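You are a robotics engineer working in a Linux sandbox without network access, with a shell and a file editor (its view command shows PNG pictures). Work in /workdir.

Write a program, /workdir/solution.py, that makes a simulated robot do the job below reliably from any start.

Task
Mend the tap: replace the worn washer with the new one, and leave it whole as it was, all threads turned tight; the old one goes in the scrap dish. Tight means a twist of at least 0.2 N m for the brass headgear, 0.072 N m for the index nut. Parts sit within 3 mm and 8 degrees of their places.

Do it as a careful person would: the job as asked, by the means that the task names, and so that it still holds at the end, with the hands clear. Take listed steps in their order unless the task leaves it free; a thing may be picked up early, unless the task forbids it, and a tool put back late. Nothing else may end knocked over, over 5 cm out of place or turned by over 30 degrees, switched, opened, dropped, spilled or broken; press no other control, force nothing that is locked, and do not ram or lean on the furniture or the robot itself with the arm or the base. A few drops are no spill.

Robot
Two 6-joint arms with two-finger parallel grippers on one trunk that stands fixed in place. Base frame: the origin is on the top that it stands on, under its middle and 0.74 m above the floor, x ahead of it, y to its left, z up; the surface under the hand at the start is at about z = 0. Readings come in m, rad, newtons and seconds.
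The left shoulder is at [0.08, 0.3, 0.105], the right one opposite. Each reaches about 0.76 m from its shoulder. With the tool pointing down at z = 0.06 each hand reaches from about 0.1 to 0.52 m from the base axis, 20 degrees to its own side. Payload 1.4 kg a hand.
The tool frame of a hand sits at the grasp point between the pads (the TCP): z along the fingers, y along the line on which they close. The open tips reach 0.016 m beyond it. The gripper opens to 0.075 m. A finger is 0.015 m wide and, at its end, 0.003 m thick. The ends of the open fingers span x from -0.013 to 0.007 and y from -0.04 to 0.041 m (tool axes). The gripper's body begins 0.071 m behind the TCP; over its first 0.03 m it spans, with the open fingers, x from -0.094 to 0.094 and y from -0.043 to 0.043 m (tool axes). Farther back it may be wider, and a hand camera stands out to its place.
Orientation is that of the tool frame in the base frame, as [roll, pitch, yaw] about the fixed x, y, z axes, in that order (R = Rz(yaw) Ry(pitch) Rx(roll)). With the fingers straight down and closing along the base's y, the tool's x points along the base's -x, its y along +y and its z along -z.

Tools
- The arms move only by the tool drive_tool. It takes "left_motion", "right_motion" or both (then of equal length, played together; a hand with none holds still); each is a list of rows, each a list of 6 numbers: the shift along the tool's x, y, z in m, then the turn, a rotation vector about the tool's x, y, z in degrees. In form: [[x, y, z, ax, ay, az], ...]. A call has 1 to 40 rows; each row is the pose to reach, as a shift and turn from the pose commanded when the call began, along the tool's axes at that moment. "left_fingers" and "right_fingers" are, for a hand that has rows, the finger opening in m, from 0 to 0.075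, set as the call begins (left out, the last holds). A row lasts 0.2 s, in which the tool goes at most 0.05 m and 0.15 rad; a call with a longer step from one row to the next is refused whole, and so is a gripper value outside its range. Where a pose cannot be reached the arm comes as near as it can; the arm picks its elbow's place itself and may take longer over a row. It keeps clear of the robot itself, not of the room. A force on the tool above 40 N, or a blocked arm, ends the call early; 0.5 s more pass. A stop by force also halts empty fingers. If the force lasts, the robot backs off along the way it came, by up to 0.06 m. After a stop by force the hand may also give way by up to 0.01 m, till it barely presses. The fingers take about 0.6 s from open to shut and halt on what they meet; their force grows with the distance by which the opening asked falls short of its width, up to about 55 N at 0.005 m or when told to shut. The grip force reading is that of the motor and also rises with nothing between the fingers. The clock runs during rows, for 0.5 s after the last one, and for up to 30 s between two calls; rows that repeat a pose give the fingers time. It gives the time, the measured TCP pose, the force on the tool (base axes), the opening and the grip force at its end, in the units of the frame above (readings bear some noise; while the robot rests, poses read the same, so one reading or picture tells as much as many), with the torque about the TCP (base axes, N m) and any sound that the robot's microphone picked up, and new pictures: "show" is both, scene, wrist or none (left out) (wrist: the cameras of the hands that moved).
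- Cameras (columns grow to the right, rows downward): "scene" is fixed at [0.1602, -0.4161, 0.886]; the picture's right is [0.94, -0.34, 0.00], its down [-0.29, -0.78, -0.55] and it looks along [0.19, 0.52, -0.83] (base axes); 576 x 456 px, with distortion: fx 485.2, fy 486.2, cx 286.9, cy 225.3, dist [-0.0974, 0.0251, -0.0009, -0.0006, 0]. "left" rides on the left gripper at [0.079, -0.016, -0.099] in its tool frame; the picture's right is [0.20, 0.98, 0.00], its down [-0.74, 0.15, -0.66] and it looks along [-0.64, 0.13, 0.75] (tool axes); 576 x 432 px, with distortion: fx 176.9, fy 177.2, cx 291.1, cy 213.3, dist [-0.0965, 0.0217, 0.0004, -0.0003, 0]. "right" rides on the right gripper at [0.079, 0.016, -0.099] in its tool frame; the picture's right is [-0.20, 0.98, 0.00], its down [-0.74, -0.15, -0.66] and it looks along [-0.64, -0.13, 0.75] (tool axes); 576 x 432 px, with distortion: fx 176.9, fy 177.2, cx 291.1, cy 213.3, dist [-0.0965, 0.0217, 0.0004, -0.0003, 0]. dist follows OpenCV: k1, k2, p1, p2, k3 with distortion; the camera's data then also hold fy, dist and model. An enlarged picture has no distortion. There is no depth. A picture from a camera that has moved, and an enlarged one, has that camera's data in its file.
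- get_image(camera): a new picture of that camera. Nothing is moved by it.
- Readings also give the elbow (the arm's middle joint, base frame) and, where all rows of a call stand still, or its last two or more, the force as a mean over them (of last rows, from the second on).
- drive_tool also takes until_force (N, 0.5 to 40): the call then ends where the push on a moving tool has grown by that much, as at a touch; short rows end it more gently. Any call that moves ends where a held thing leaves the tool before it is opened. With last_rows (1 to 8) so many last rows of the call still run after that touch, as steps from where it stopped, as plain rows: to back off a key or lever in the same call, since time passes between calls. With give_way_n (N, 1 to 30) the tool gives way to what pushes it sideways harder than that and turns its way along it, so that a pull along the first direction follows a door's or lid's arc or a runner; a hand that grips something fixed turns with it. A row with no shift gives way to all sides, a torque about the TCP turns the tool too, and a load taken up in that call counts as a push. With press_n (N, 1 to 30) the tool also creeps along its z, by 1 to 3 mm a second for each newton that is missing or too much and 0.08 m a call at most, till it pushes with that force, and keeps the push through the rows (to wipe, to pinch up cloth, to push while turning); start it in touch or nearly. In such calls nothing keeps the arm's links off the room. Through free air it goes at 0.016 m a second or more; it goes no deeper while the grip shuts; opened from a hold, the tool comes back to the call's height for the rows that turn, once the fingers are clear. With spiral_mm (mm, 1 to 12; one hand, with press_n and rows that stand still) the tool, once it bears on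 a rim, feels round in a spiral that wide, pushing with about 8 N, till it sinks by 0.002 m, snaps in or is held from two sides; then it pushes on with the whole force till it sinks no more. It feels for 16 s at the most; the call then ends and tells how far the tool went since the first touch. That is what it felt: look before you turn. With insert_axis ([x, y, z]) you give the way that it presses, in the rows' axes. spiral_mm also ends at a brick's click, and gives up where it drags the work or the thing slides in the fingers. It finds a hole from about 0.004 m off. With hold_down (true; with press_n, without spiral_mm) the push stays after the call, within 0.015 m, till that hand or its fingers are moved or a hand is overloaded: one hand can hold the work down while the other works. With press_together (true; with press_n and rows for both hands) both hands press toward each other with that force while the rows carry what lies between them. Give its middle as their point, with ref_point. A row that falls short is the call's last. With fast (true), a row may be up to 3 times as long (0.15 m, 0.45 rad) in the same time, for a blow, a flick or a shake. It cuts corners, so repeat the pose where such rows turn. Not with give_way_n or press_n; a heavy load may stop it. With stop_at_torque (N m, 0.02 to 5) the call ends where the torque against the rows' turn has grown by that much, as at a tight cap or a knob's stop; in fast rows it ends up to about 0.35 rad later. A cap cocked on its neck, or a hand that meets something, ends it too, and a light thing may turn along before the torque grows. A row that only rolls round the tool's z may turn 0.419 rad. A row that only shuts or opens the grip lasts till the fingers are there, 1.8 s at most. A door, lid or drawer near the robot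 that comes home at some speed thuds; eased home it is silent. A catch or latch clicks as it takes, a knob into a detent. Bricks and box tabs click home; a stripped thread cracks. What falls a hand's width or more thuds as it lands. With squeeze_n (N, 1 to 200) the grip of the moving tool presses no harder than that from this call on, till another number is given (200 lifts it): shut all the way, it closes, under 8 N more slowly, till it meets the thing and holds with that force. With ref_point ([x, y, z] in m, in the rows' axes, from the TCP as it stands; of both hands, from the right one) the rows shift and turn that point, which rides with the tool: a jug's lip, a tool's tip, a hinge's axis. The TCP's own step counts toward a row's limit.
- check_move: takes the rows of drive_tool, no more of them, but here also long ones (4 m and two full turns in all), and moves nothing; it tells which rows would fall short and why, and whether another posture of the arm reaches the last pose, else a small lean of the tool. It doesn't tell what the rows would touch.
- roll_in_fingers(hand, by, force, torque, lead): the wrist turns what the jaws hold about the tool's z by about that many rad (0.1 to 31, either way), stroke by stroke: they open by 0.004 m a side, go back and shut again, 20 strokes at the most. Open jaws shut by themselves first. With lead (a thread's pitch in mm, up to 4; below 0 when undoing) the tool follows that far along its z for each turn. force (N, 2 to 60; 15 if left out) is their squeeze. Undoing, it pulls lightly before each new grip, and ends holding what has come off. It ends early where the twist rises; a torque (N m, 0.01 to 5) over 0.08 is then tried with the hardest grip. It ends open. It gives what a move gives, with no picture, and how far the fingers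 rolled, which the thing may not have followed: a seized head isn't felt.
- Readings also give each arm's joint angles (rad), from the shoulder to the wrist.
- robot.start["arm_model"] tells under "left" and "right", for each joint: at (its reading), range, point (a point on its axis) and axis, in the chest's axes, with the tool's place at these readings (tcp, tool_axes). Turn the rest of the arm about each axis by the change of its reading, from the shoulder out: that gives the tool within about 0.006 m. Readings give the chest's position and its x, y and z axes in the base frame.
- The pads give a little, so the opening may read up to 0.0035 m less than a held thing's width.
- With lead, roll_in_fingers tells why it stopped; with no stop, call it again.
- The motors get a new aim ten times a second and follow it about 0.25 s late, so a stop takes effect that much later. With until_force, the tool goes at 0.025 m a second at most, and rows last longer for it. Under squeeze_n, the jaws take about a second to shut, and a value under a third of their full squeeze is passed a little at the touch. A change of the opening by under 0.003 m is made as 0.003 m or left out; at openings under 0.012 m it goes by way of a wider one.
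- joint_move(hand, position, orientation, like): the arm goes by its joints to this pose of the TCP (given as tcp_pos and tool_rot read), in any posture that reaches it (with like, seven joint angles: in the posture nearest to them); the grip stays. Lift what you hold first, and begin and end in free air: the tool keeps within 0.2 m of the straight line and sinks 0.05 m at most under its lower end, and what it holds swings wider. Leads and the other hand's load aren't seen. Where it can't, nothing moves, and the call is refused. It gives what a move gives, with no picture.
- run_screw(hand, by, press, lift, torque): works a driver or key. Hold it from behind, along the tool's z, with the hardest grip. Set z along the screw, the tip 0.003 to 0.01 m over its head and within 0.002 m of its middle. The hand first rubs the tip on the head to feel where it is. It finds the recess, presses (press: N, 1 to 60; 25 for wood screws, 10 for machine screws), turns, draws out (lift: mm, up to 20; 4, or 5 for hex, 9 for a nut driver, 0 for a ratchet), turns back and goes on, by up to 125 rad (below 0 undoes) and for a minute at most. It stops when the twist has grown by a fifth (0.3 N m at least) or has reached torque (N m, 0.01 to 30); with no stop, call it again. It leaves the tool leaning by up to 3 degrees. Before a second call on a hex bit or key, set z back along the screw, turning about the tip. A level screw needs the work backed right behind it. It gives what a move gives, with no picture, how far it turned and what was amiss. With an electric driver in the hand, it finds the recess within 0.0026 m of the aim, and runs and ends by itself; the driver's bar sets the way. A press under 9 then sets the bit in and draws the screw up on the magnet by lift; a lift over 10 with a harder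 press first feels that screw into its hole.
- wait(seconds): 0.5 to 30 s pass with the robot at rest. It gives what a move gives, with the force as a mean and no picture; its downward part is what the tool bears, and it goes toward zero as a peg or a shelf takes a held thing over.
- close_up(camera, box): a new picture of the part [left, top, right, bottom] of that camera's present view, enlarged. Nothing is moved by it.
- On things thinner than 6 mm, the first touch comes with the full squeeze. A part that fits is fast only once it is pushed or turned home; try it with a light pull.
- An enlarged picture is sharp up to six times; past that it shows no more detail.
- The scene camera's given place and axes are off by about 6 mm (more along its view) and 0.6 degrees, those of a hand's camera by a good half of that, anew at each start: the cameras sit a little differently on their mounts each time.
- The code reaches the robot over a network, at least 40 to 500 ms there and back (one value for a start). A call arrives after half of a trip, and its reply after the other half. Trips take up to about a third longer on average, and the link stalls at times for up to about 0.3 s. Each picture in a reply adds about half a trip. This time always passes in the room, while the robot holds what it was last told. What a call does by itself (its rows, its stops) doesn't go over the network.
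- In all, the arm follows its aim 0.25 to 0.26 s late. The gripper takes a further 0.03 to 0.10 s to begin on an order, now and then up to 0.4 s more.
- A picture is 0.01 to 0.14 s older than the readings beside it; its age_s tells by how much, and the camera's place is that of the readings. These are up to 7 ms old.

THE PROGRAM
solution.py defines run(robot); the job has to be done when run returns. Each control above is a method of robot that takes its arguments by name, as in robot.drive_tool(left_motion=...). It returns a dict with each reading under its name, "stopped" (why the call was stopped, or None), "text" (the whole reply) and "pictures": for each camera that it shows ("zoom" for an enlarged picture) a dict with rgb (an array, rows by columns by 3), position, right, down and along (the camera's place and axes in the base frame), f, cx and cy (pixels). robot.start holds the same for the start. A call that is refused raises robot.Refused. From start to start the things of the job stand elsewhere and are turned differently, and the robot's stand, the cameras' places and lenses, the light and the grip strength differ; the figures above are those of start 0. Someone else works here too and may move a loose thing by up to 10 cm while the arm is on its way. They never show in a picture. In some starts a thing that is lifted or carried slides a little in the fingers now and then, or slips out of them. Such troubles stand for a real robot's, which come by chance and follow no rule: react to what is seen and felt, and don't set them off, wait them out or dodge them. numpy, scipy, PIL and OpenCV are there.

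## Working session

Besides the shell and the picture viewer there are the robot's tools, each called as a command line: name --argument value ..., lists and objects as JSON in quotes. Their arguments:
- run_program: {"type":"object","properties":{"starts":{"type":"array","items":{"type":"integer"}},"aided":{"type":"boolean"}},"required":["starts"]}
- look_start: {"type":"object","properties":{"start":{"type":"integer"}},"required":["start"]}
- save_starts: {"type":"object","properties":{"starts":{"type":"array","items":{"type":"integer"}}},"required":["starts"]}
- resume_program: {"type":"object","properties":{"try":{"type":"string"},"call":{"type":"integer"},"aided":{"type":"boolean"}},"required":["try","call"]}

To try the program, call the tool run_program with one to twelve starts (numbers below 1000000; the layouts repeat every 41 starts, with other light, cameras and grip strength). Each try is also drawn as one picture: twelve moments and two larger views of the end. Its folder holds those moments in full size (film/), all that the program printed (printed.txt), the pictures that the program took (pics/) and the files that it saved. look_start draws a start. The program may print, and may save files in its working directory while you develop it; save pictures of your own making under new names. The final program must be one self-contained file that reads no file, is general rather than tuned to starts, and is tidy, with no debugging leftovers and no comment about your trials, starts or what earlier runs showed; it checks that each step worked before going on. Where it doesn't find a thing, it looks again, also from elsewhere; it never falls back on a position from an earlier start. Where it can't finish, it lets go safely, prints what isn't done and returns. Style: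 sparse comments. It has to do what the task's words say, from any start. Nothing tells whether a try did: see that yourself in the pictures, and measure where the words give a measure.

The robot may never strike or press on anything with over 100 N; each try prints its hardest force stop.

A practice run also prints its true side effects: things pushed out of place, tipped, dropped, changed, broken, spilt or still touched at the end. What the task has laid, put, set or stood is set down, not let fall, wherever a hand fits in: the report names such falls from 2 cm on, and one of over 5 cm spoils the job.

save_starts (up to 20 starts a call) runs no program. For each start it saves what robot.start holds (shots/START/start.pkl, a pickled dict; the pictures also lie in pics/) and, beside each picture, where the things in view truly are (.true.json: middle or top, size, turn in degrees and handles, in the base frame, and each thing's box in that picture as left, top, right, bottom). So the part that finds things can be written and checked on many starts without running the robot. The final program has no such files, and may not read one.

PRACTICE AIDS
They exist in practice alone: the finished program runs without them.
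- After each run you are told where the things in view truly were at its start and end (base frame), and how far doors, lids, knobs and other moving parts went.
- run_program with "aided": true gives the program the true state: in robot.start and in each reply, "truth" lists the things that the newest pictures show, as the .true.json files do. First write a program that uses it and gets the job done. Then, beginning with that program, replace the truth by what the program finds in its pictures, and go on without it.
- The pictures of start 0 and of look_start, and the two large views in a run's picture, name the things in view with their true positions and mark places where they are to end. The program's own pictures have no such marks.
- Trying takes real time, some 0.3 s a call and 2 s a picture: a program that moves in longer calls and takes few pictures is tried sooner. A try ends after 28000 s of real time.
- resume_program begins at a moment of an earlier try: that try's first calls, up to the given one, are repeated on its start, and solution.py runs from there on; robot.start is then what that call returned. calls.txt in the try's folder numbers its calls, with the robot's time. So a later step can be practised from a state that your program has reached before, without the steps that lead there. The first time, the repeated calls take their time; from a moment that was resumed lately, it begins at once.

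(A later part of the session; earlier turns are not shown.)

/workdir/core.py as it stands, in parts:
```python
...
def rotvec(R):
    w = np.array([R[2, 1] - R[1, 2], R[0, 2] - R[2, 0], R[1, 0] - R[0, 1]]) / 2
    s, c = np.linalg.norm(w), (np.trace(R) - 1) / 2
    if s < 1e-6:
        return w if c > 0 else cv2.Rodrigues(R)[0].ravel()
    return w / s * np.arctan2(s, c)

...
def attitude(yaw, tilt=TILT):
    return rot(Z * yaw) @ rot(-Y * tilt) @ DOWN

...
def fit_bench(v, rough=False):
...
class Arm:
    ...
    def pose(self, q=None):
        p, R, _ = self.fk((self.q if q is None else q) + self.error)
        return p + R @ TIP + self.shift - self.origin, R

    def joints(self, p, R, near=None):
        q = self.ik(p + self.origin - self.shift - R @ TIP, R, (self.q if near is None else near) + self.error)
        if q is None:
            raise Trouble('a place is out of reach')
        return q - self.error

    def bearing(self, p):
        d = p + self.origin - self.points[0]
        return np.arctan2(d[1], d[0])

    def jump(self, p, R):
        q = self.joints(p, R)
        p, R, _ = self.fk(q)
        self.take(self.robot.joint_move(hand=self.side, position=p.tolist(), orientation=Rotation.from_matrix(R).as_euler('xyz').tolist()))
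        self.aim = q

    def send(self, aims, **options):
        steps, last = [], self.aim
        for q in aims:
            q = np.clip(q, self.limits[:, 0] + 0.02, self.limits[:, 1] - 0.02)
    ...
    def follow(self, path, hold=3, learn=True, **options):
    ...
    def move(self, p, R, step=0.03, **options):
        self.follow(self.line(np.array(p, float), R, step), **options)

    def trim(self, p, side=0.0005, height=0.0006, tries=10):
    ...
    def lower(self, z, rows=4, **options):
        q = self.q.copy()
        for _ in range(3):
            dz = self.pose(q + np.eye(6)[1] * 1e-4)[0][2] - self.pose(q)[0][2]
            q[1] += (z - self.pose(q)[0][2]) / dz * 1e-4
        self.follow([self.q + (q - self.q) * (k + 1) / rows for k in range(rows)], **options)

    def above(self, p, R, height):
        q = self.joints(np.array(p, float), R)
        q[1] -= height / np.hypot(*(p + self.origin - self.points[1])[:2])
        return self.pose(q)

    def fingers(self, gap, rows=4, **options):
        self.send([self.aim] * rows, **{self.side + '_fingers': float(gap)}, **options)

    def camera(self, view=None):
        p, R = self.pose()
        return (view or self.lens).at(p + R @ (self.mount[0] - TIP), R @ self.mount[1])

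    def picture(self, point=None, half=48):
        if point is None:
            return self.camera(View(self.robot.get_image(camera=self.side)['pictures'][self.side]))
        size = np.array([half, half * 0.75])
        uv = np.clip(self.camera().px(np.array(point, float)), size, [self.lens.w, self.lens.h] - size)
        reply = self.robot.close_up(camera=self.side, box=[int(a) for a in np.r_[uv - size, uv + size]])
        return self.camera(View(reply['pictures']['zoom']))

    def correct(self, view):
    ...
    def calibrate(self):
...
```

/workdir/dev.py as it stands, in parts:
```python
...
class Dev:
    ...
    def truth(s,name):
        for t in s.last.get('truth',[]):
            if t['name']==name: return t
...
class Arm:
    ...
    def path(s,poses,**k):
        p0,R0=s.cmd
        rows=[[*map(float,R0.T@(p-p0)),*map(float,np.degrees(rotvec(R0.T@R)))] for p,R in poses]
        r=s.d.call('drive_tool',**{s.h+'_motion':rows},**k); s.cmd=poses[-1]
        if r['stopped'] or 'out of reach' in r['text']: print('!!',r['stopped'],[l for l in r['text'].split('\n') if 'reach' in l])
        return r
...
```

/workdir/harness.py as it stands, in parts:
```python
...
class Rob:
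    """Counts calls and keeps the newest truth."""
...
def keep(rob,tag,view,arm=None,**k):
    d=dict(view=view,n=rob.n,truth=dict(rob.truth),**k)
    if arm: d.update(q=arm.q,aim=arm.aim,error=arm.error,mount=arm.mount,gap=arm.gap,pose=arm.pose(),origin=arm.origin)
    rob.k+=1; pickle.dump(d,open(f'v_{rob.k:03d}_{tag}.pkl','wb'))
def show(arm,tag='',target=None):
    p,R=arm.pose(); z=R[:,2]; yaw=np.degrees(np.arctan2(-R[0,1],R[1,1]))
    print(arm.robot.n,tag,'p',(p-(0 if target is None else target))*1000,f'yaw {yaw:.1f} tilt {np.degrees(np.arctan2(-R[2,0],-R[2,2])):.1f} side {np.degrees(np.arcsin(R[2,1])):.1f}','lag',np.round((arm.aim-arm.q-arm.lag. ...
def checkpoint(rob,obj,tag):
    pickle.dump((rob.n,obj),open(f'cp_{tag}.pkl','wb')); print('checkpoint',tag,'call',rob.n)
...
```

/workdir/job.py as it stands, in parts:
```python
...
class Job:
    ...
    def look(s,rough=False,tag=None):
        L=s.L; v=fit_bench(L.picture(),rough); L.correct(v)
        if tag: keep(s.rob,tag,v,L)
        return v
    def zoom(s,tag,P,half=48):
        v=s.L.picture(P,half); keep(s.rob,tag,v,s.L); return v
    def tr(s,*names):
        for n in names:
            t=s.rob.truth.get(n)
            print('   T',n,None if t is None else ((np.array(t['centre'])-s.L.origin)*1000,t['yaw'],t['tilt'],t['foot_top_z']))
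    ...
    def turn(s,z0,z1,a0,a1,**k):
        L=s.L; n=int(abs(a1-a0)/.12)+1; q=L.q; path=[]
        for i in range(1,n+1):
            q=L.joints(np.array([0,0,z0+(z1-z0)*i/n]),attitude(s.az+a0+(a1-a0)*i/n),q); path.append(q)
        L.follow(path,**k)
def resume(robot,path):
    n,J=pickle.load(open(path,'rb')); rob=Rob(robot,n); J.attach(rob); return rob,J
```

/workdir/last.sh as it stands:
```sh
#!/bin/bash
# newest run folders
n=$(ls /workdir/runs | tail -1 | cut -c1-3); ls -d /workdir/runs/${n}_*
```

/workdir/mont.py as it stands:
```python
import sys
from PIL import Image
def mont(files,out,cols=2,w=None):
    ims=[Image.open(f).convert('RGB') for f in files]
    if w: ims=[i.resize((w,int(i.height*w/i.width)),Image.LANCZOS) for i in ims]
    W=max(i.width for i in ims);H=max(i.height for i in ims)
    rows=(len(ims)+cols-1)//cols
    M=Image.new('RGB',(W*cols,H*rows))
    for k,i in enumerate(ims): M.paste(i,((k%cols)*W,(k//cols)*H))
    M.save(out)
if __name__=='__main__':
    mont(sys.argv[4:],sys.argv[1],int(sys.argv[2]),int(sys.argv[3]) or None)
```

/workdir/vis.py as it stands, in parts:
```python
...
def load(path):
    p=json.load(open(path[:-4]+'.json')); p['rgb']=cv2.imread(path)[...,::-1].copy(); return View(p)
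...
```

resume_program --try "013_start0" --call 48 --aided true

```text
start 0: the program ran to its end; ended at 216 s after 56 calls; force stops 0; side effects: tap index is still touched; picture: runs/017_start0/film.png
truly, at the start (base frame, m): new washer middle [0.433, -0.032, 0.029], turned -34.0 degrees; brass headgear middle [0.375, 0.1, 0.1], turned -90.0 degrees; chrome shroud middle [0.375, 0.1, 0.086], turned -90.0 degrees; cross handle middle [0.375, 0.1, 0.121], turned -90.0 degrees; marker ring middle [0.375, 0.1, 0.129], turned -90.0 degrees; index nut middle [0.375, 0.1, 0.139], turned -90.0 degrees; tap scrap top [0.375, 0.275, 0.013], turned -90.0 degrees; red shorts middle [0.411, -0.294, 0.033], its own corners (two of the hem, then the upper outer ends) [[0.363, -0.284, 0.001], [0.369, -0.402, 0.001], [0.478, -0.414, 0.005], [0.504, -0.266, 0.003]], the middle of its top edge [0.433, -0.371, 0.001], 18% lying open; scrap dish middle [0.375, 0.275, 0.02], turned -90.0 degrees; spare tap body middle [0.358, 0.1, 0.039], turned -90.0 degrees; tap mending board middle [0.345, 0.1, 0.005], turned -90.0 degrees; teal t-shirt middle [0.419, 0.525, 0.035], its own corners (two of the hem, then the upper outer ends) [[0.338, 0.53, 0.002], [0.414, 0.548, 0.001], [0.435, 0.427, 0.001], [0.358, 0.598, 0.003]], the middle of its top edge [0.511, 0.472, 0.002], 17% lying open; tea towel middle [0.722, -0.261, 0.191], its own corners [[0.856, -0.25, 0.088], [0.611, -0.25, 0.066], [0.593, -0.272, 0.082], [0.833, -0.266, 0.065]], 10% lying open; tap leaflet middle [0.673, 0.097, 0.133], turned -91.0 degrees; tea towel middle [0.784, -0.259, -0.104], its own corners [[0.927, -0.249, -0.205], [0.661, -0.246, -0.229], [0.642, -0.265, -0.205], [0.913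, -0.268, -0.225]], 10% lying open
truly, at the end (base frame, m): new washer middle [0.433, -0.032, 0.029], turned -34.0 degrees; fibre seal middle [0.375, 0.1, 0.069], turned -90.0 degrees; brass headgear middle [0.394, 0.086, 0.149], turned -82.0 degrees; chrome shroud middle [0.395, 0.085, 0.136], turned -82.0 degrees; cross handle middle [0.393, 0.087, 0.17], turned -80.0 degrees; marker ring middle [0.393, 0.087, 0.179], turned -80.0 degrees; index nut middle [0.392, 0.087, 0.188], turned -77.0 degrees; worn washer middle [0.375, 0.1, 0.065], turned -90.0 degrees; tap scrap top [0.375, 0.275, 0.013], turned -90.0 degrees; spare tap body middle [0.358, 0.1, 0.039], turned -90.0 degrees; red shorts middle [0.411, -0.294, 0.033], its own corners (two of the hem, then the upper outer ends) [[0.363, -0.284, 0.001], [0.369, -0.402, 0.001], [0.478, -0.414, 0.004], [0.504, -0.266, 0.003]], the middle of its top edge [0.433, -0.371, 0.001], 18% lying open; tap mending board middle [0.345, 0.1, 0.005], turned -90.0 degrees; scrap dish middle [0.375, 0.275, 0.02], turned -90.0 degrees; tap leaflet middle [0.673, 0.097, 0.133], turned -91.0 degrees; tea towel middle [0.722, -0.261, 0.191], its own corners [[0.856, -0.25, 0.088], [0.611, -0.25, 0.066], [0.593, -0.272, 0.082], [0.833, -0.266, 0.065]], 10% lying open
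0 rise [-0.06 -0.28  1.15] [ 3.2 -0.5 -5.8] [(45, 0.148, 0), (43, 0.129, 0), (41, 0.143, 0)]
1 rise [0.14 0.63 1.37] [ 5.6 -3.7 -0.5] [(144, 0.149, 0), (142, 0.13, 0), (141, 0.144, 0)]
2 rise [-0.02  0.09  1.27] [ 4.  -2.7 -5.4] [(-116, 0.149, 0), (-118, 0.13, 0), (-120, 0.144, 0)]
3 rise [0.05 0.34 1.1 ] [ 2.7 -1.6 -6.2] [(-17, 0.15, 0), (-19, 0.131, 0), (-20, 0.145, 0)]
4 rise [-0.2   0.16  1.09] [ 6.1 -2.8 -1. ] [(84, 0.15, 0), (81, 0.131, 0), (79, 0.145, 0)]
5 rise [-0.04  0.19  1.2 ] [ 4.4 -2.5 -4.9] [(-176, 0.151, 0), (-179, 0.132, 0), (179, 0.146, 0)]
6 rise [-0.48 -0.02  5.5 ] [ 2.4 -1.1 -1.6] [(-77, 0.156, 1), (-80, 0.138, 1), (-82, 0.151, 1)]
checkpoint free call 100
102 up p [ 19.26 -12.   186.08] yaw 17.4 tilt 17.4 side -3.0 lag [  1. -10.  -4.   7.   1.   3.] F [-1.8  1.  -4.2] T [-0.03  0.01  0.  ] gap 18.8 43.1
   T brass headgear (array([ 19., -14., 149.]), -82.0, 4, [0.107, 0.192])
   T chrome shroud (array([ 20., -15., 136.]), -82.0, 4, [0.115, 0.156])
   T index nut (array([ 17., -13., 188.]), -77.0, 4, [0.18, 0.196])
   T worn washer (array([ 0.,  0., 65.]), -90.0, 0, [0.045, 0.085])
['new washer', 'brass headgear', 'chrome shroud', 'cross handle', 'marker ring', 'index nut', 'tap scrap', 'spare tap body', 'tap mending board', 'red shorts', 'scrap dish', 'tap leaflet', 'tea towel', 'teal t-shirt', 'fibre seal', 'worn washer']
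checkpoint up call 104
```

```bash
cd /workdir && d=$(./last.sh); ls $d/pics | tail -8; python3 mont.py /tmp/m.png 2 576 $(ls $d/pics/*zoom.png | tail -2)
```

```text
130_zoom.json
130_zoom.png
131_zoom.json
131_zoom.png
133_zoom.json
133_zoom.png
134_scene.json
134_scene.png
```

View /tmp/m.png

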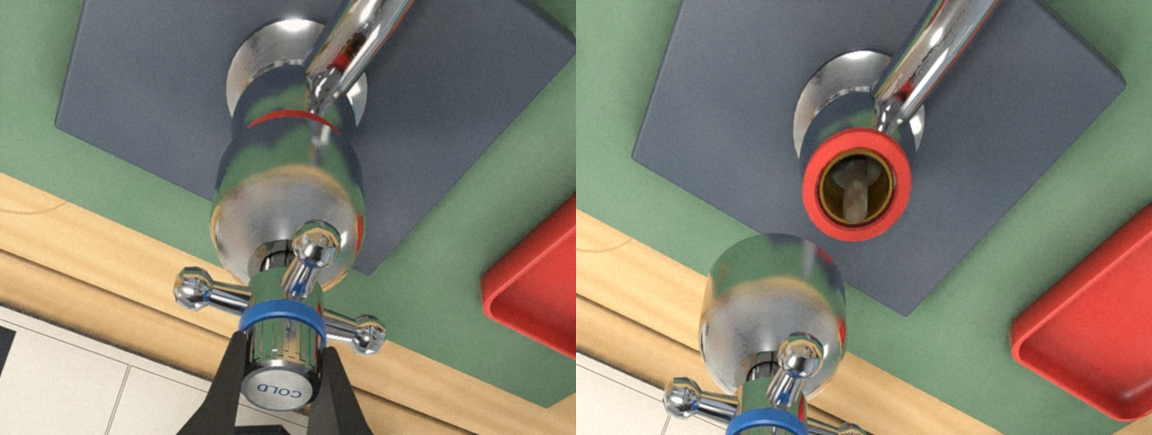

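```bash
cd /workdir && tail -6 runs/017_start0/calls.txt; cat > solution.py <<'E'
import sys; sys.path.insert(0,'/workdir')
from job import *
def run(robot):
    rob,J=resume(robot,'/workdir/runs/017_start0/cp_free.pkl'); L=J.L; R=J.R; A=np.radians(50)
    z=L.pose()[0][2]
    J.turn(z,z+.002,A,0); show(L,'mid'); J.tr('brass headgear')
    R.origin=L.origin
    R.move([-.06,-.22,.21],attitude(1.2,.7)); R.move([-.03,-.15,.07],attitude(1.35,1.0))
    v=fit_bench(R.picture(),True); R.correct(v); keep(rob,'rwide',v,R); print(len(v.obs[0]))
    keep(rob,'rzoom',R.picture([0,0,.1],60),R)
    for h in (.158,.175):
        L.move([0,0,h],attitude(J.az),step=.006); show(L,'up'); J.zoom('up',[0,0,.1],80); J.tr('brass headgear','worn washer','fibre seal')
        keep(rob,'rzoom',R.picture([0,0,.11],60),R)
    keep(rob,'rzoom',R.picture([0,0,.085],48),R)
    checkpoint(rob,J,'up')
E
```

```text
99 211.8 s drive_tool
100 212.0 s close_up
101 212.3 s close_up
102 214.9 s drive_tool
103 215.1 s close_up
104 215.4 s get_image
```

resume_program --try "017_start0" --call 100 --aided true

```text
start 0: the program ran to its end; ended at 229 s after 12 calls; force stops 0; side effects: tap index is still touched; picture: runs/018_start0/film.png
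truly, at the start (base frame, m): new washer middle [0.433, -0.032, 0.029], turned -34.0 degrees; brass headgear middle [0.375, 0.1, 0.1], turned -90.0 degrees; chrome shroud middle [0.375, 0.1, 0.086], turned -90.0 degrees; cross handle middle [0.375, 0.1, 0.121], turned -90.0 degrees; marker ring middle [0.375, 0.1, 0.129], turned -90.0 degrees; index nut middle [0.375, 0.1, 0.139], turned -90.0 degrees; tap scrap top [0.375, 0.275, 0.013], turned -90.0 degrees; red shorts middle [0.411, -0.294, 0.033], its own corners (two of the hem, then the upper outer ends) [[0.363, -0.284, 0.001], [0.369, -0.402, 0.001], [0.478, -0.414, 0.005], [0.504, -0.266, 0.003]], the middle of its top edge [0.433, -0.371, 0.001], 18% lying open; scrap dish middle [0.375, 0.275, 0.02], turned -90.0 degrees; spare tap body middle [0.358, 0.1, 0.039], turned -90.0 degrees; tap mending board middle [0.345, 0.1, 0.005], turned -90.0 degrees; teal t-shirt middle [0.419, 0.525, 0.035], its own corners (two of the hem, then the upper outer ends) [[0.338, 0.53, 0.002], [0.414, 0.548, 0.001], [0.435, 0.427, 0.001], [0.358, 0.598, 0.003]], the middle of its top edge [0.511, 0.472, 0.002], 17% lying open; tea towel middle [0.722, -0.261, 0.191], its own corners [[0.856, -0.25, 0.088], [0.611, -0.25, 0.066], [0.593, -0.272, 0.082], [0.833, -0.266, 0.065]], 10% lying open; tap leaflet middle [0.673, 0.097, 0.133], turned -91.0 degrees; tea towel middle [0.784, -0.259, -0.104], its own corners [[0.927, -0.249, -0.205], [0.661, -0.246, -0.229], [0.642, -0.265, -0.205], [0.913, -0.268, -0.225]], 10% lying open
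truly, at the end (base frame, m): new washer middle [0.433, -0.032, 0.029], turned -34.0 degrees; fibre seal middle [0.375, 0.1, 0.069], turned -90.0 degrees; brass headgear middle [0.371, 0.099, 0.133], turned -132.0 degrees; chrome shroud middle [0.37, 0.099, 0.12], turned -132.0 degrees; cross handle middle [0.371, 0.099, 0.154], turned -130.0 degrees; marker ring middle [0.371, 0.099, 0.163], turned -130.0 degrees; index nut middle [0.371, 0.099, 0.172], turned -127.0 degrees; worn washer middle [0.374, 0.1, 0.065], turned -97.0 degrees; tap scrap top [0.375, 0.275, 0.013], turned -90.0 degrees; spare tap body middle [0.358, 0.1, 0.039], turned -90.0 degrees; tap mending board middle [0.345, 0.1, 0.005], turned -90.0 degrees; red shorts middle [0.411, -0.294, 0.033], its own corners (two of the hem, then the upper outer ends) [[0.363, -0.284, 0.001], [0.369, -0.402, 0.001], [0.478, -0.414, 0.004], [0.504, -0.266, 0.003]], the middle of its top edge [0.433, -0.371, 0.001], 18% lying open; scrap dish middle [0.375, 0.275, 0.02], turned -90.0 degrees; tap leaflet middle [0.673, 0.097, 0.133], turned -91.0 degrees; tea towel middle [0.722, -0.261, 0.191], its own corners [[0.856, -0.25, 0.088], [0.611, -0.25, 0.066], [0.593, -0.272, 0.082], [0.833, -0.266, 0.065]], 10% lying open
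101 mid p [  1.61  -0.65 144.73] yaw -32.3 tilt 14.3 side 0.4 lag [ -3. -16.   5.   0.  -7.  -3.] F [ 0.6 -0.8 -1.7] T [0.   0.01 0.  ] gap 18.8 42.3
   T brass headgear (array([ -1.,  -2., 108.]), -132.0, 1, [0.067, 0.149])
198
106 up p [ -1.68   0.47 155.2 ] yaw -32.6 tilt 14.1 side 0.0 lag [-2. -7. -0. -6. -0.  2.] F [ 1.5 -0.7 -1.9] T [0.   0.01 0.01] gap 18.8 42.7
   T brass headgear (array([ -5.,  -1., 119.]), -132.0, 1, [0.077, 0.16])
   T worn washer None
   T fibre seal (array([ 0.,  0., 69.]), -90.0, 0, [0.067, 0.071])
109 up p [ -1.16   0.38 170.03] yaw -32.4 tilt 13.7 side -0.0 lag [ -1. -12.   1.  -8.   0.  -1.] F [-1.   0.1 -3.4] T [-0.01  0.02  0.  ] gap 18.8 42.7
   T brass headgear (array([ -5.,  -1., 133.]), -132.0, 1, [0.092, 0.175])
   T worn washer (array([-1.,  0., 65.]), -97.0, 0, [0.045, 0.085])
   T fibre seal (array([ 0.,  0., 69.]), -90.0, 0, [0.067, 0.071])
checkpoint up call 112
```

```bash
cd /workdir && d=$(./last.sh); ls $d/pics | tail -20 | grep png; python3 - <<'E'
import glob,pickle,cv2,numpy as np,sys
sys.path.insert(0,'/workdir')
fs=sorted(glob.glob('/workdir/runs/018_start0/v_*.pkl')); print(fs)
ims=[cv2.resize(pickle.load(open(f,'rb'))['view'].rgb,(576,432)) for f in fs]
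ims=[i[::-1,::-1] for i in ims]
cv2.imwrite('/tmp/m.png',np.vstack([np.hstack([ims[0],ims[1],ims[3]]),np.hstack([ims[6],ims[2],ims[4]])])[...,::-1])
E
```

```text
132_zoom.png
137_right.png
138_zoom.png
140_zoom.png
141_zoom.png
143_zoom.png
144_zoom.png
145_zoom.png
['/workdir/runs/018_start0/v_001_rwide.pkl', '/workdir/runs/018_start0/v_002_rzoom.pkl', '/workdir/runs/018_start0/v_003_up.pkl', '/workdir/runs/018_start0/v_004_rzoom.pkl', '/workdir/runs/018_start0/v_005_up.pkl', '/workdir/runs/018_start0/v_006_rzoom.pkl', '/workdir/runs/018_start0/v_007_rzoom.pkl']
```

View /tmp/m.png

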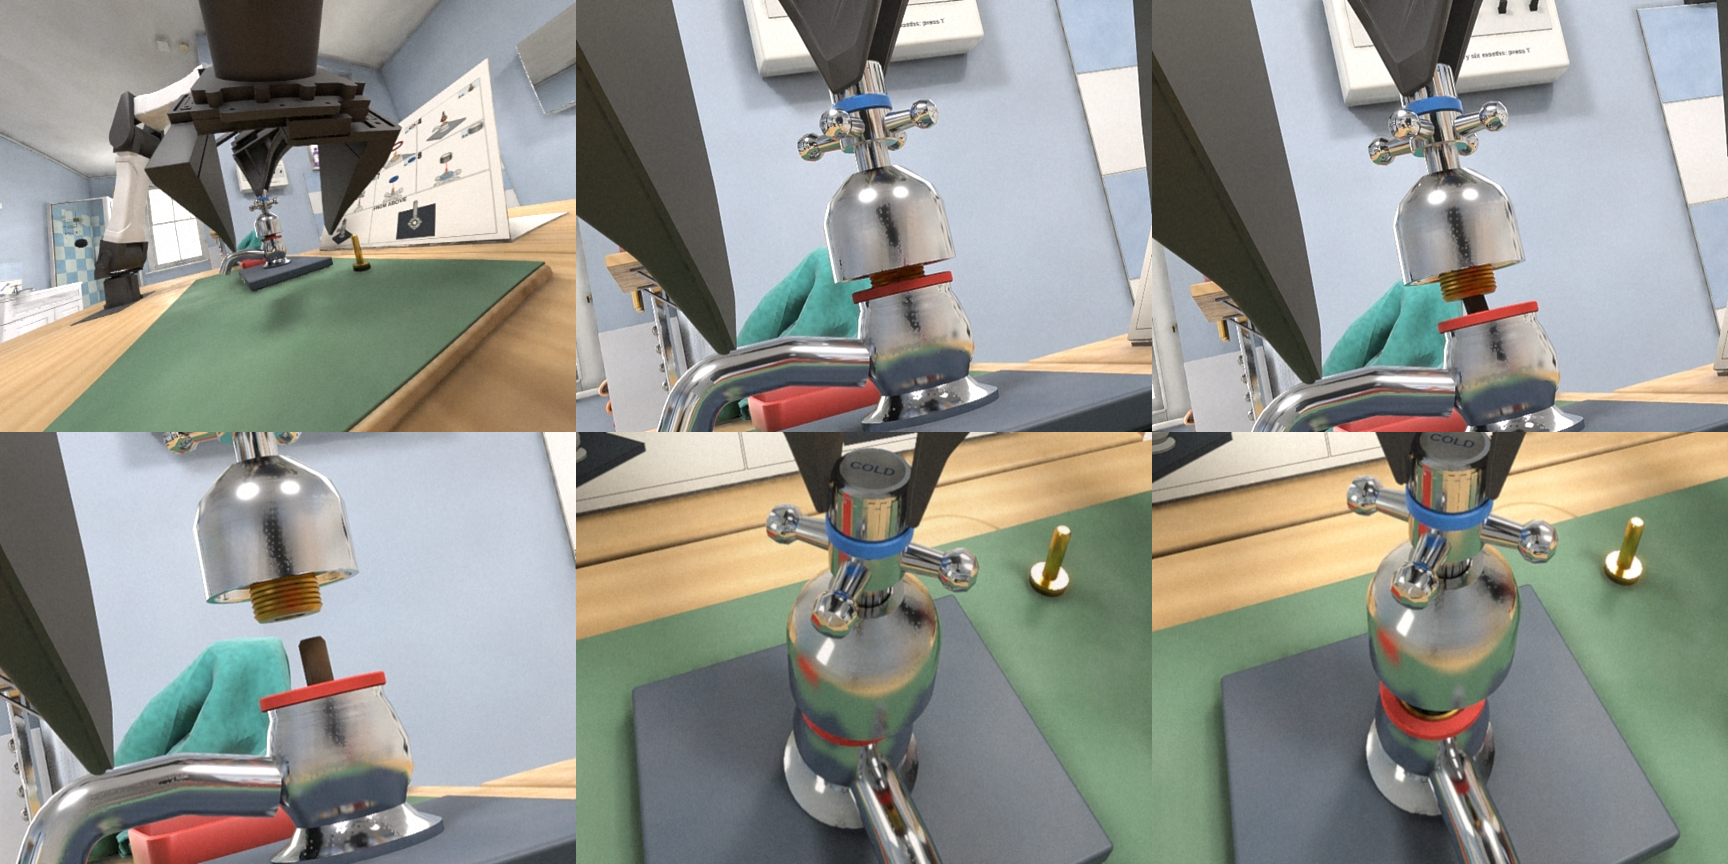

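```bash
cd /workdir && python3 - <<'E'
s=open('core.py').read()
s=s.replace("""            self.aim = q
            if reply['stopped'] or 'out of reach' in reply['text']:
                print('!!', reply['stopped'], [l for l in reply['text'].split('\\n') if 'reach' in l])
""","""            self.aim = self.q if reply['stopped'] else q
            if reply['stopped']:
                break
""")
open('core.py','w').write(s)
E
cat > solution.py <<'E'
import sys; sys.path.insert(0,'/workdir')
from job import *
def foot(v):
    I=cv2.GaussianBlur(v.rgb.astype(np.float32),(0,0),1); r,g,b=I.transpose(2,0,1)
    out=[]
    for M in ((r>1.5*b+10)&(g>.45*r)&(g<.85*r)&(b<.55*g),(r>1.9*g)&(r>1.9*b)&(r>110)):
        out.append(M)
    return out
def run(robot):
    rob,J=resume(robot,'/workdir/runs/018_start0/cp_up.pkl'); L=J.L; R=J.R
    L.lag[:,1]-=.006
    J.look(); show(L,'up')
    base=np.array([.003,.0,0])
    for off in [(0,0),(1.5,0),(-1.5,0),(0,1.5),(0,-1.5),(3,0),(-3,0),(0,3),(0,-3),(4.5,0),(0,4.5)]:
        P=base+np.r_[off,0]*1e-3+Z*.172
        L.move(P,attitude(J.az)); n=L.trim(P,.0004,.0015); keep(rob,'r',R.picture([0,0,.085],48),R,left=L.pose())
        t=rob.truth['brass headgear']; a=((np.array(t['centre'])-L.origin)*1000)[:2]; show(L,'hover')
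        L.move(P*[1,1,0]+Z*.157,attitude(J.az),step=.004); L.trim(P*[1,1,0]+Z*.155,.0004,.0015); show(L,'half')
        keep(rob,'r',R.picture([0,0,.085],48),R,left=L.pose())
        t=rob.truth['brass headgear']; b=((np.array(t['centre'])-L.origin)*1000)[:2]
        L.lower(.130,rows=8,learn=False); show(L,'down')
        keep(rob,'r',R.picture([0,0,.085],48),R,left=L.pose()); t=rob.truth['brass headgear']
        print('==',off,n,a,b,((np.array(t['centre'])-L.origin)*1000)[:2],t['foot_top_z'],t['tilt'],[(k,rob.truth[k]['tilt'],rob.truth[k]['foot_top_z'][0]) for k in ('worn washer','fibre seal')])
        L.lower(.165,rows=6,learn=False)
E
```

```text
(no output)
```

resume_program --try "018_start0" --call 112 --aided true

```text
start 0: the program ran to its end; ended at 451 s after 155 calls; force stops 0; side effects: tap ring is still touched; tap index is still touched; picture: runs/019_start0/film.png
truly, at the start (base frame, m): new washer middle [0.433, -0.032, 0.029], turned -34.0 degrees; brass headgear middle [0.375, 0.1, 0.1], turned -90.0 degrees; chrome shroud middle [0.375, 0.1, 0.086], turned -90.0 degrees; cross handle middle [0.375, 0.1, 0.121], turned -90.0 degrees; marker ring middle [0.375, 0.1, 0.129], turned -90.0 degrees; index nut middle [0.375, 0.1, 0.139], turned -90.0 degrees; tap scrap top [0.375, 0.275, 0.013], turned -90.0 degrees; red shorts middle [0.411, -0.294, 0.033], its own corners (two of the hem, then the upper outer ends) [[0.363, -0.284, 0.001], [0.369, -0.402, 0.001], [0.478, -0.414, 0.005], [0.504, -0.266, 0.003]], the middle of its top edge [0.433, -0.371, 0.001], 18% lying open; scrap dish middle [0.375, 0.275, 0.02], turned -90.0 degrees; spare tap body middle [0.358, 0.1, 0.039], turned -90.0 degrees; tap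 mending board middle [0.345, 0.1, 0.005], turned -90.0 degrees; teal t-shirt middle [0.419, 0.525, 0.035], its own corners (two of the hem, then the upper outer ends) [[0.338, 0.53, 0.002], [0.414, 0.548, 0.001], [0.435, 0.427, 0.001], [0.358, 0.598, 0.003]], the middle of its top edge [0.511, 0.472, 0.002], 17% lying open; tea towel middle [0.722, -0.261, 0.191], its own corners [[0.856, -0.25, 0.088], [0.611, -0.25, 0.066], [0.593, -0.272, 0.082], [0.833, -0.266, 0.065]], 10% lying open; tap leaflet middle [0.673, 0.097, 0.133], turned -91.0 degrees; tea towel middle [0.784, -0.259, -0.104], its own corners [[0.927, -0.249, -0.205], [0.661, -0.246, -0.229], [0.642, -0.265, -0.205], [0.913, -0.268, -0.225]], 10% lying open
truly, at the end (base frame, m): new washer middle [0.433, -0.032, 0.029], turned -34.0 degrees; fibre seal middle [0.376, 0.099, 0.069], turned -90.0 degrees; brass headgear middle [0.36, 0.117, 0.134], turned -137.0 degrees; chrome shroud middle [0.355, 0.12, 0.122], turned -143.0 degrees; cross handle middle [0.368, 0.112, 0.153], turned -135.0 degrees; marker ring middle [0.372, 0.11, 0.16], turned -135.0 degrees; index nut middle [0.376, 0.108, 0.168], turned -133.0 degrees; worn washer middle [0.376, 0.1, 0.065], turned -102.0 degrees; tap scrap top [0.375, 0.275, 0.013], turned -90.0 degrees; spare tap body middle [0.358, 0.1, 0.039], turned -90.0 degrees; tap mending board middle [0.345, 0.1, 0.005], turned -90.0 degrees; scrap dish middle [0.375, 0.275, 0.02], turned -90.0 degrees; red shorts middle [0.411, -0.294, 0.033], its own corners (two of the hem, then the upper outer ends) [[0.363, -0.284, 0.001], [0.369, -0.402, 0.001], [0.478, -0.414, 0.004], [0.504, -0.266, 0.003]], the middle of its top edge [0.433, -0.371, 0.001], 18% lying open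; tap leaflet middle [0.673, 0.097, 0.133], turned -91.0 degrees; teal t-shirt middle [0.419, 0.525, 0.035], its own corners (two of the hem, then the upper outer ends) [[0.338, 0.53, 0.002], [0.414, 0.548, 0.001], [0.435, 0.427, 0.001], [0.358, 0.598, 0.003]], the middle of its top edge [0.511, 0.472, 0.002], 17% lying open; tea towel middle [0.722, -0.261, 0.191], its own corners [[0.856, -0.25, 0.088], [0.611, -0.25, 0.066], [0.593, -0.272, 0.082], [0.833, -0.266, 0.065]], 10% lying open
-32.1 tilt 10.9 side 0.1 lag [ 2.  4.  0. -0.  0.  1.] F [-1.   1.2 -2.2] T [ 0.01 -0.04  0.03] gap 18.6 41.9
== (-3, 0) 5 [-19.  12.] [-18.  12.] [-18.  11.] [0.058, 0.149] 35 [('worn washer', 0, 0.045), ('fibre seal', 2, 0.067)]
220 hover p [  2.85   3.33 171.08] yaw -32.5 tilt 15.2 side -0.0 lag [-1.  1. -0.  1.  0.  0.] F [ 1.4 -0.5 -1.9] T [-0.06 -0.01 -0.01] gap 18.6 42.2
224 half p [  2.67   3.21 155.05] yaw -32.5 tilt 14.5 side -0.1 lag [ 0.  0.  0. -0. -0. -1.] F [-0.3 -1.  -3.2] T [-0.01 -0.04 -0.02] gap 18.6 41.7
226 down p [  4.93   1.99 129.09] yaw -32.5 tilt 10.3 side -0.1 lag [ 0. -2. -0. -0. -0.  0.] F [-0.9  0.8 -3.1] T [ 0.   -0.03  0.  ] gap 18.6 41.8
== (0, 3) 1 [-16.  15.] [-16.  15.] [-16.  14.] [0.056, 0.146] 36 [('worn washer', 0, 0.045), ('fibre seal', 0, 0.067)]
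234 hover p [  3.1   -3.04 171.98] yaw -32.6 tilt 14.8 side -0.1 lag [3. 0. 0. 0. 2. 0.] F [ 0.4  0.2 -3.7] T [ 0.03 -0.07  0.02] gap 18.6 41.8
238 half p [  2.83  -3.   155.27] yaw -32.6 tilt 14.7 side 0.0 lag [ 2.  0. -0. -1.  0. -0.] F [-0.2  0.8 -3.2] T [ 0.03 -0.03 -0.01] gap 18.6 41.6
240 down p [  5.46  -3.83 130.91] yaw -32.5 tilt 10.8 side 0.0 lag [ 2.  1.  2. -1.  0.  1.] F [-1.3  0.8 -3.2] T [-0.02 -0.04  0.01] gap 18.6 41.3
== (0, -3) 4 [-15.   9.] [-15.   9.] [-15.   8.] [0.057, 0.148] 35 [('worn washer', 0, 0.045), ('fibre seal', 0, 0.067)]
246 hover p [  7.65   0.3  172.52] yaw -32.6 tilt 15.2 side -0.1 lag [-0.  4. -1.  0.  1. -0.] F [-0.8  0.1 -3.8] T [-0.03 -0.05  0.05] gap 18.6 41.5
247 half p [  7.68  -0.11 156.11] yaw -32.5 tilt 14.9 side -0.1 lag [ 0. -2.  0. -0.  1.  2.] F [ 1.  -0.4 -2. ] T [ 0.   -0.04  0.04] gap 18.6 41.8
249 down p [  9.9   -1.33 131.77] yaw -32.5 tilt 11.0 side -0.1 lag [ 1.  5.  0. -0.  1.  1.] F [ 0.8  0.2 -2.4] T [ 0.01 -0.04 -0.03] gap 18.6 41.4
== (4.5, 0) 2 [-11.  11.] [-11.  11.] [-10.  11.] [0.058, 0.149] 35 [('worn washer', 2, 0.045), ('fibre seal', 0, 0.067)]
258 hover p [  2.89   4.67 171.76] yaw -32.4 tilt 14.8 side -0.1 lag [ 2.  1. -0.  0.  0. -0.] F [ 0.1  0.  -3.2] T [-0.01 -0.05  0.03] gap 18.6 41.8
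263 half p [  3.     4.76 154.69] yaw -32.3 tilt 14.6 side -0.1 lag [ 2.  0. -0. -0. -0. -0.] F [-1.5  0.8 -2.2] T [-0.05 -0.02  0.  ] gap 18.6 41.8
265 down p [  5.18   3.79 130.79] yaw -32.3 tilt 10.7 side -0.1 lag [ 1.  2.  1. -1.  0.  0.] F [-1.5  0.7 -2.1] T [ 0.   -0.07  0.  ] gap 18.6 41.9
== (0, 4.5) 5 [-15.  17.] [-15.  17.] [-14.  17.] [0.057, 0.148] 35 [('worn washer', 0, 0.045), ('fibre seal', 0, 0.067)]
```

```bash
cd /workdir && head -24 $(./last.sh)/printed.txt
```

```text
113 up p [ -3.66  -0.58 170.07] yaw -32.7 tilt 13.8 side 0.4 lag [-1. -6.  1. -8.  0. -1.] F [-1.   0.1 -3.4] T [-0.01  0.02  0.  ] gap 18.8 42.7
116 hover p [  3.03   0.19 171.03] yaw -32.4 tilt 14.8 side 0.1 lag [ 3. -0.  0.  0. -0.  1.] F [-0.5  0.4 -3. ] T [ 0.   -0.01  0.  ] gap 18.8 42.8
125 half p [  2.69   0.07 154.13] yaw -32.4 tilt 14.3 side -0.1 lag [-3. -0.  0.  1. -0. -1.] F [ 0.3 -1.3 -1.2] T [ 0.02  0.   -0.04] gap 18.8 42.8
127 down p [  0.19   0.64 141.48] yaw -32.5 tilt 11.2 side -0.3 lag [ -1.  29.   6. -20.   3.  -0.] F [-2.3  1.   3.2] T [ 0.06 -0.16  0.  ] gap 18.8 43.1
== (0, 0) 1 [3. 0.] [ 2. -1.] [0. 0.] [0.064, 0.146] 0 [('worn washer', 0, 0.045), ('fibre seal', 0, 0.067)]
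132 hover p [  4.48  -0.03 170.7 ] yaw -32.6 tilt 15.3 side -0.2 lag [ 2.  0. -0.  6.  2. -0.] F [-1.2  0.8 -2.8] T [-0.03  0.    0.02] gap 18.8 42.0
143 half p [  7.6   -1.58 162.16] yaw -32.4 tilt 14.8 side -0.3 lag [-2. -8. 10. -6. -2. -2.] F [ 1.3 -0.6  1.9] T [0.01 0.06 0.01] gap 18.8 42.8
145 down p [ 26.45 -14.15 155.1 ] yaw -32.5 tilt 17.2 side -0.3 lag [-1. 44. 29. 57.  2.  0.] F [-1.6  0.3  4.4] T [0.01 0.12 0.  ] gap 18.8 42.5
== (1.5, 0) 1 [ 7. -1.] [ 7. -2.] [15. -8.] [0.077, 0.167] 18 [('worn washer', 1, 0.045), ('fibre seal', 0, 0.067)]
156 hover p [  1.27  -0.08 172.04] yaw -32.5 tilt 15.0 side -0.0 lag [ 2. -0. -0.  0.  1. -0.] F [ 0.6  0.5 -0.8] T [-0.04  0.01  0.02] gap 18.8 42.8
159 half p [  1.65   0.25 155.69] yaw -32.4 tilt 14.7 side -0.0 lag [ 6.  1. -1.  2. -1.  0.] F [ 0.9  0.3 -1.7] T [ 0.01 -0.01 -0.01] gap 18.8 42.2
161 down p [  6.19  -1.63 148.48] yaw -32.2 tilt 13.7 side -0.0 lag [ 2. 38. 19. -2.  0. -0.] F [0.5 0.5 5.3] T [ 0.08  0.14 -0.01] gap 18.8 42.1
== (-1.5, 0) 7 [-11.   8.] [-10.   9.] [-8.  8.] [0.072, 0.163] 25 [('worn washer', 25, 0.043), ('fibre seal', 0, 0.067)]
165 hover p [  3.38   1.5  171.53] yaw -32.6 tilt 15.1 side 0.1 lag [ 0.  1. -4.  4. -0.  3.] F [ 0.3  0.3 -2.1] T [-0.01 -0.03  0.01] gap 18.8 41.6
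167 half p [  2.75   1.62 155.88] yaw -32.4 tilt 15.0 side 0.0 lag [-0.  9. -0. -7.  0. -0.] F [-0.1  0.2 -1. ] T [ 0.02  0.   -0.01] gap 18.8 42.4
169 down p [  7.18  -0.47 148.2 ] yaw -32.4 tilt 13.8 side 0.1 lag [ 1. 36. 21. -4. -2.  0.] F [-1.4  0.8  3.1] T [0.03 0.05 0.02] gap 18.6 42.2
== (0, 1.5) 0 [-11.  10.] [-12.  10.] [-10.  10.] [0.073, 0.164] 29 [('worn washer', 25, 0.043), ('fibre seal', 0, 0.067)]
182 hover p [  3.24  -1.81 172.09] yaw -32.7 tilt 14.7 side 0.0 lag [-1. -0.  0.  7.  0.  0.] F [-0.4 -0.5 -3.2] T [-0.04 -0.05  0.  ] gap 18.6 42.0
183 half p [  2.95  -1.57 155.36] yaw -32.6 tilt 14.7 side -0.0 lag [ 0. -3. -1.  0.  1.  2.] F [-0.9  0.5 -3.1] T [-0.01 -0.04  0.01] gap 18.6 42.2
185 down p [  4.8   -2.87 143.63] yaw -32.6 tilt 12.7 side -0.1 lag [-0. 32.  9. -5.  0.  0.] F [-1.5 -0.3  2.9] T [0.05 0.05 0.05] gap 18.6 41.6
== (0, -1.5) 9 [-14.   9.] [-14.   9.] [-15.   9.] [0.07, 0.161] 34 [('worn washer', 25, 0.043), ('fibre seal', 0, 0.067)]
191 hover p [  5.93  -0.2  171.39] yaw -32.4 tilt 15.4 side 0.1 lag [ 1. -1.  1.  0.  0. -1.] F [-0.1  0.3 -2.9] T [-0.01 -0.03  0.02] gap 18.6 41.6
192 half p [  6.11   0.13 155.79] yaw -32.4 tilt 15.1 side -0.1 lag [ 1.  3. -7.  6.  2.  0.] F [-0.6  0.2 -3.1] T [-0.02 -0.05  0.03] gap 18.6 41.9
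194 down p [  7.81  -1.36 131.73] yaw -32.5 tilt 11.2 side -0.1 lag [-1.  5. -0. -1. -1. -0.] F [ 1.2 -0.7 -0.7] T [-0.02 -0.01  0.03] gap 18.6 41.2
```

```bash
cd /workdir && cat > job.py <<'E'
from harness import *
class Job:
    def __init__(s,rob):
        s.rob=rob; s.L=Arm(rob,'left'); s.R=Arm(rob,'right')
    def attach(s,rob): s.rob=s.L.robot=s.R.robot=rob
    def look(s,rough=False,tag=None,arm=None):
        L=arm or s.L; v=fit_bench(L.picture(),rough); L.correct(v)
        if tag: keep(s.rob,tag,v,L)
        return v
    def zoom(s,tag,P,half=48,arm=None):
        L=arm or s.L; v=L.picture(P,half); keep(s.rob,tag,v,L,left=s.L.pose()); return v
    def tr(s,*names):
        for n in names:
            t=s.rob.truth.get(n)
            print('   T',n,None if t is None else ((np.array(t['centre'])-s.L.origin)*1000,t['yaw'],t['tilt'],t['foot_top_z']))
    def begin(s):
        L,R=s.L,s.R
        T=np.array(s.rob.truth['index nut']['centre']); T[2]=0
        p,_=R.pose(); R.move([p[0],p[1],.22],attitude(0,.5))
        p,_=L.pose(); L.move([p[0],p[1],.2],attitude(0,.4))
        L.origin=R.origin=T; s.az=L.bearing(np.zeros(3))
        P=np.array([-.05,0,.2]); L.jump(P,attitude(s.az,.4)); s.look(True,'wide')
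        P=np.array([-.12,-.1,.2]); L.move(P,attitude(L.bearing(P),.4))
        P[2]=.075; L.move(P,attitude(L.bearing(P))); print('calibrated',L.calibrate())
        P[2]=.19; L.move(P,attitude(L.bearing(P),.35))
        L.move([0,0,.17],attitude(s.az)); s.look(tag='wide')
    def watch(s):
        R=s.R; a=s.az+np.pi/2-.1; d=np.array([np.cos(a),np.sin(a),0])
        R.move(-d*.16+Z*.2,attitude(a,.55)); v=s.look(True,'rwide',R); print('right',len(v.obs[0]),R.error*1000,R.shift*1000)
        R.move(-d*.14+Z*.1,attitude(a+.11,.97)); c=R.camera(); v=s.look(False,'rwide',R); print('right',len(v.obs[0]),(v.c-c.c)*1000,np.degrees(rotvec(v.R@c.R.T)),v.c*1000,R.q)
    def turn(s,z0,z1,a0,a1,**k):
        L=s.L; n=int(abs(a1-a0)/.12)+1; q=L.q; path=[]
        for i in range(1,n+1):
            q=L.joints(np.array([0,0,z0+(z1-z0)*i/n]),attitude(s.az+a0+(a1-a0)*i/n),q); path.append(q)
        L.follow(path,**k)
def resume(robot,path):
    n,J=pickle.load(open(path,'rb')); rob=Rob(robot,n); J.attach(rob); return rob,J
E
cat > solution.py <<'E'
import sys; sys.path.insert(0,'/workdir')
from job import *
def run(robot):
    rob=Rob(robot); J=Job(rob); L=J.L; J.begin(); J.watch(); A=np.radians(50)
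    J.zoom('lring',[0,0,.13]); J.zoom('rring',[0,0,.1],48,J.R)
    z=.1358; P=np.array([0,0,z])
    p,R=L.above(P,attitude(J.az-A),.018)
    L.move(p,R,left_fingers=.032); J.look(); L.trim(p,.001,.002)
    L.lower(z+.001); L.trim(P,.001); 
    for i in range(3):
        L.fingers(0,rows=4,squeeze_n=40); g=L.gap; p=L.pose()[0]
        J.turn(z,z+.0005,-A,A,learn=False); J.zoom('rring',[0,0,.1],48,J.R); z+=.00055
        print(p*1000,g,L.reply['left_grasp_force'],[int(rob.truth[n]['yaw']) for n in ('index nut','cross handle','brass headgear')])
        if i<2: L.fingers(.03); J.turn(z,z,A,-A); L.trim(Z*z,.0015,.001)
    L.fingers(0,rows=4,squeeze_n=200); print('max grip',L.reply['left_grasp_force'])
E
```

```text
(no output)
```

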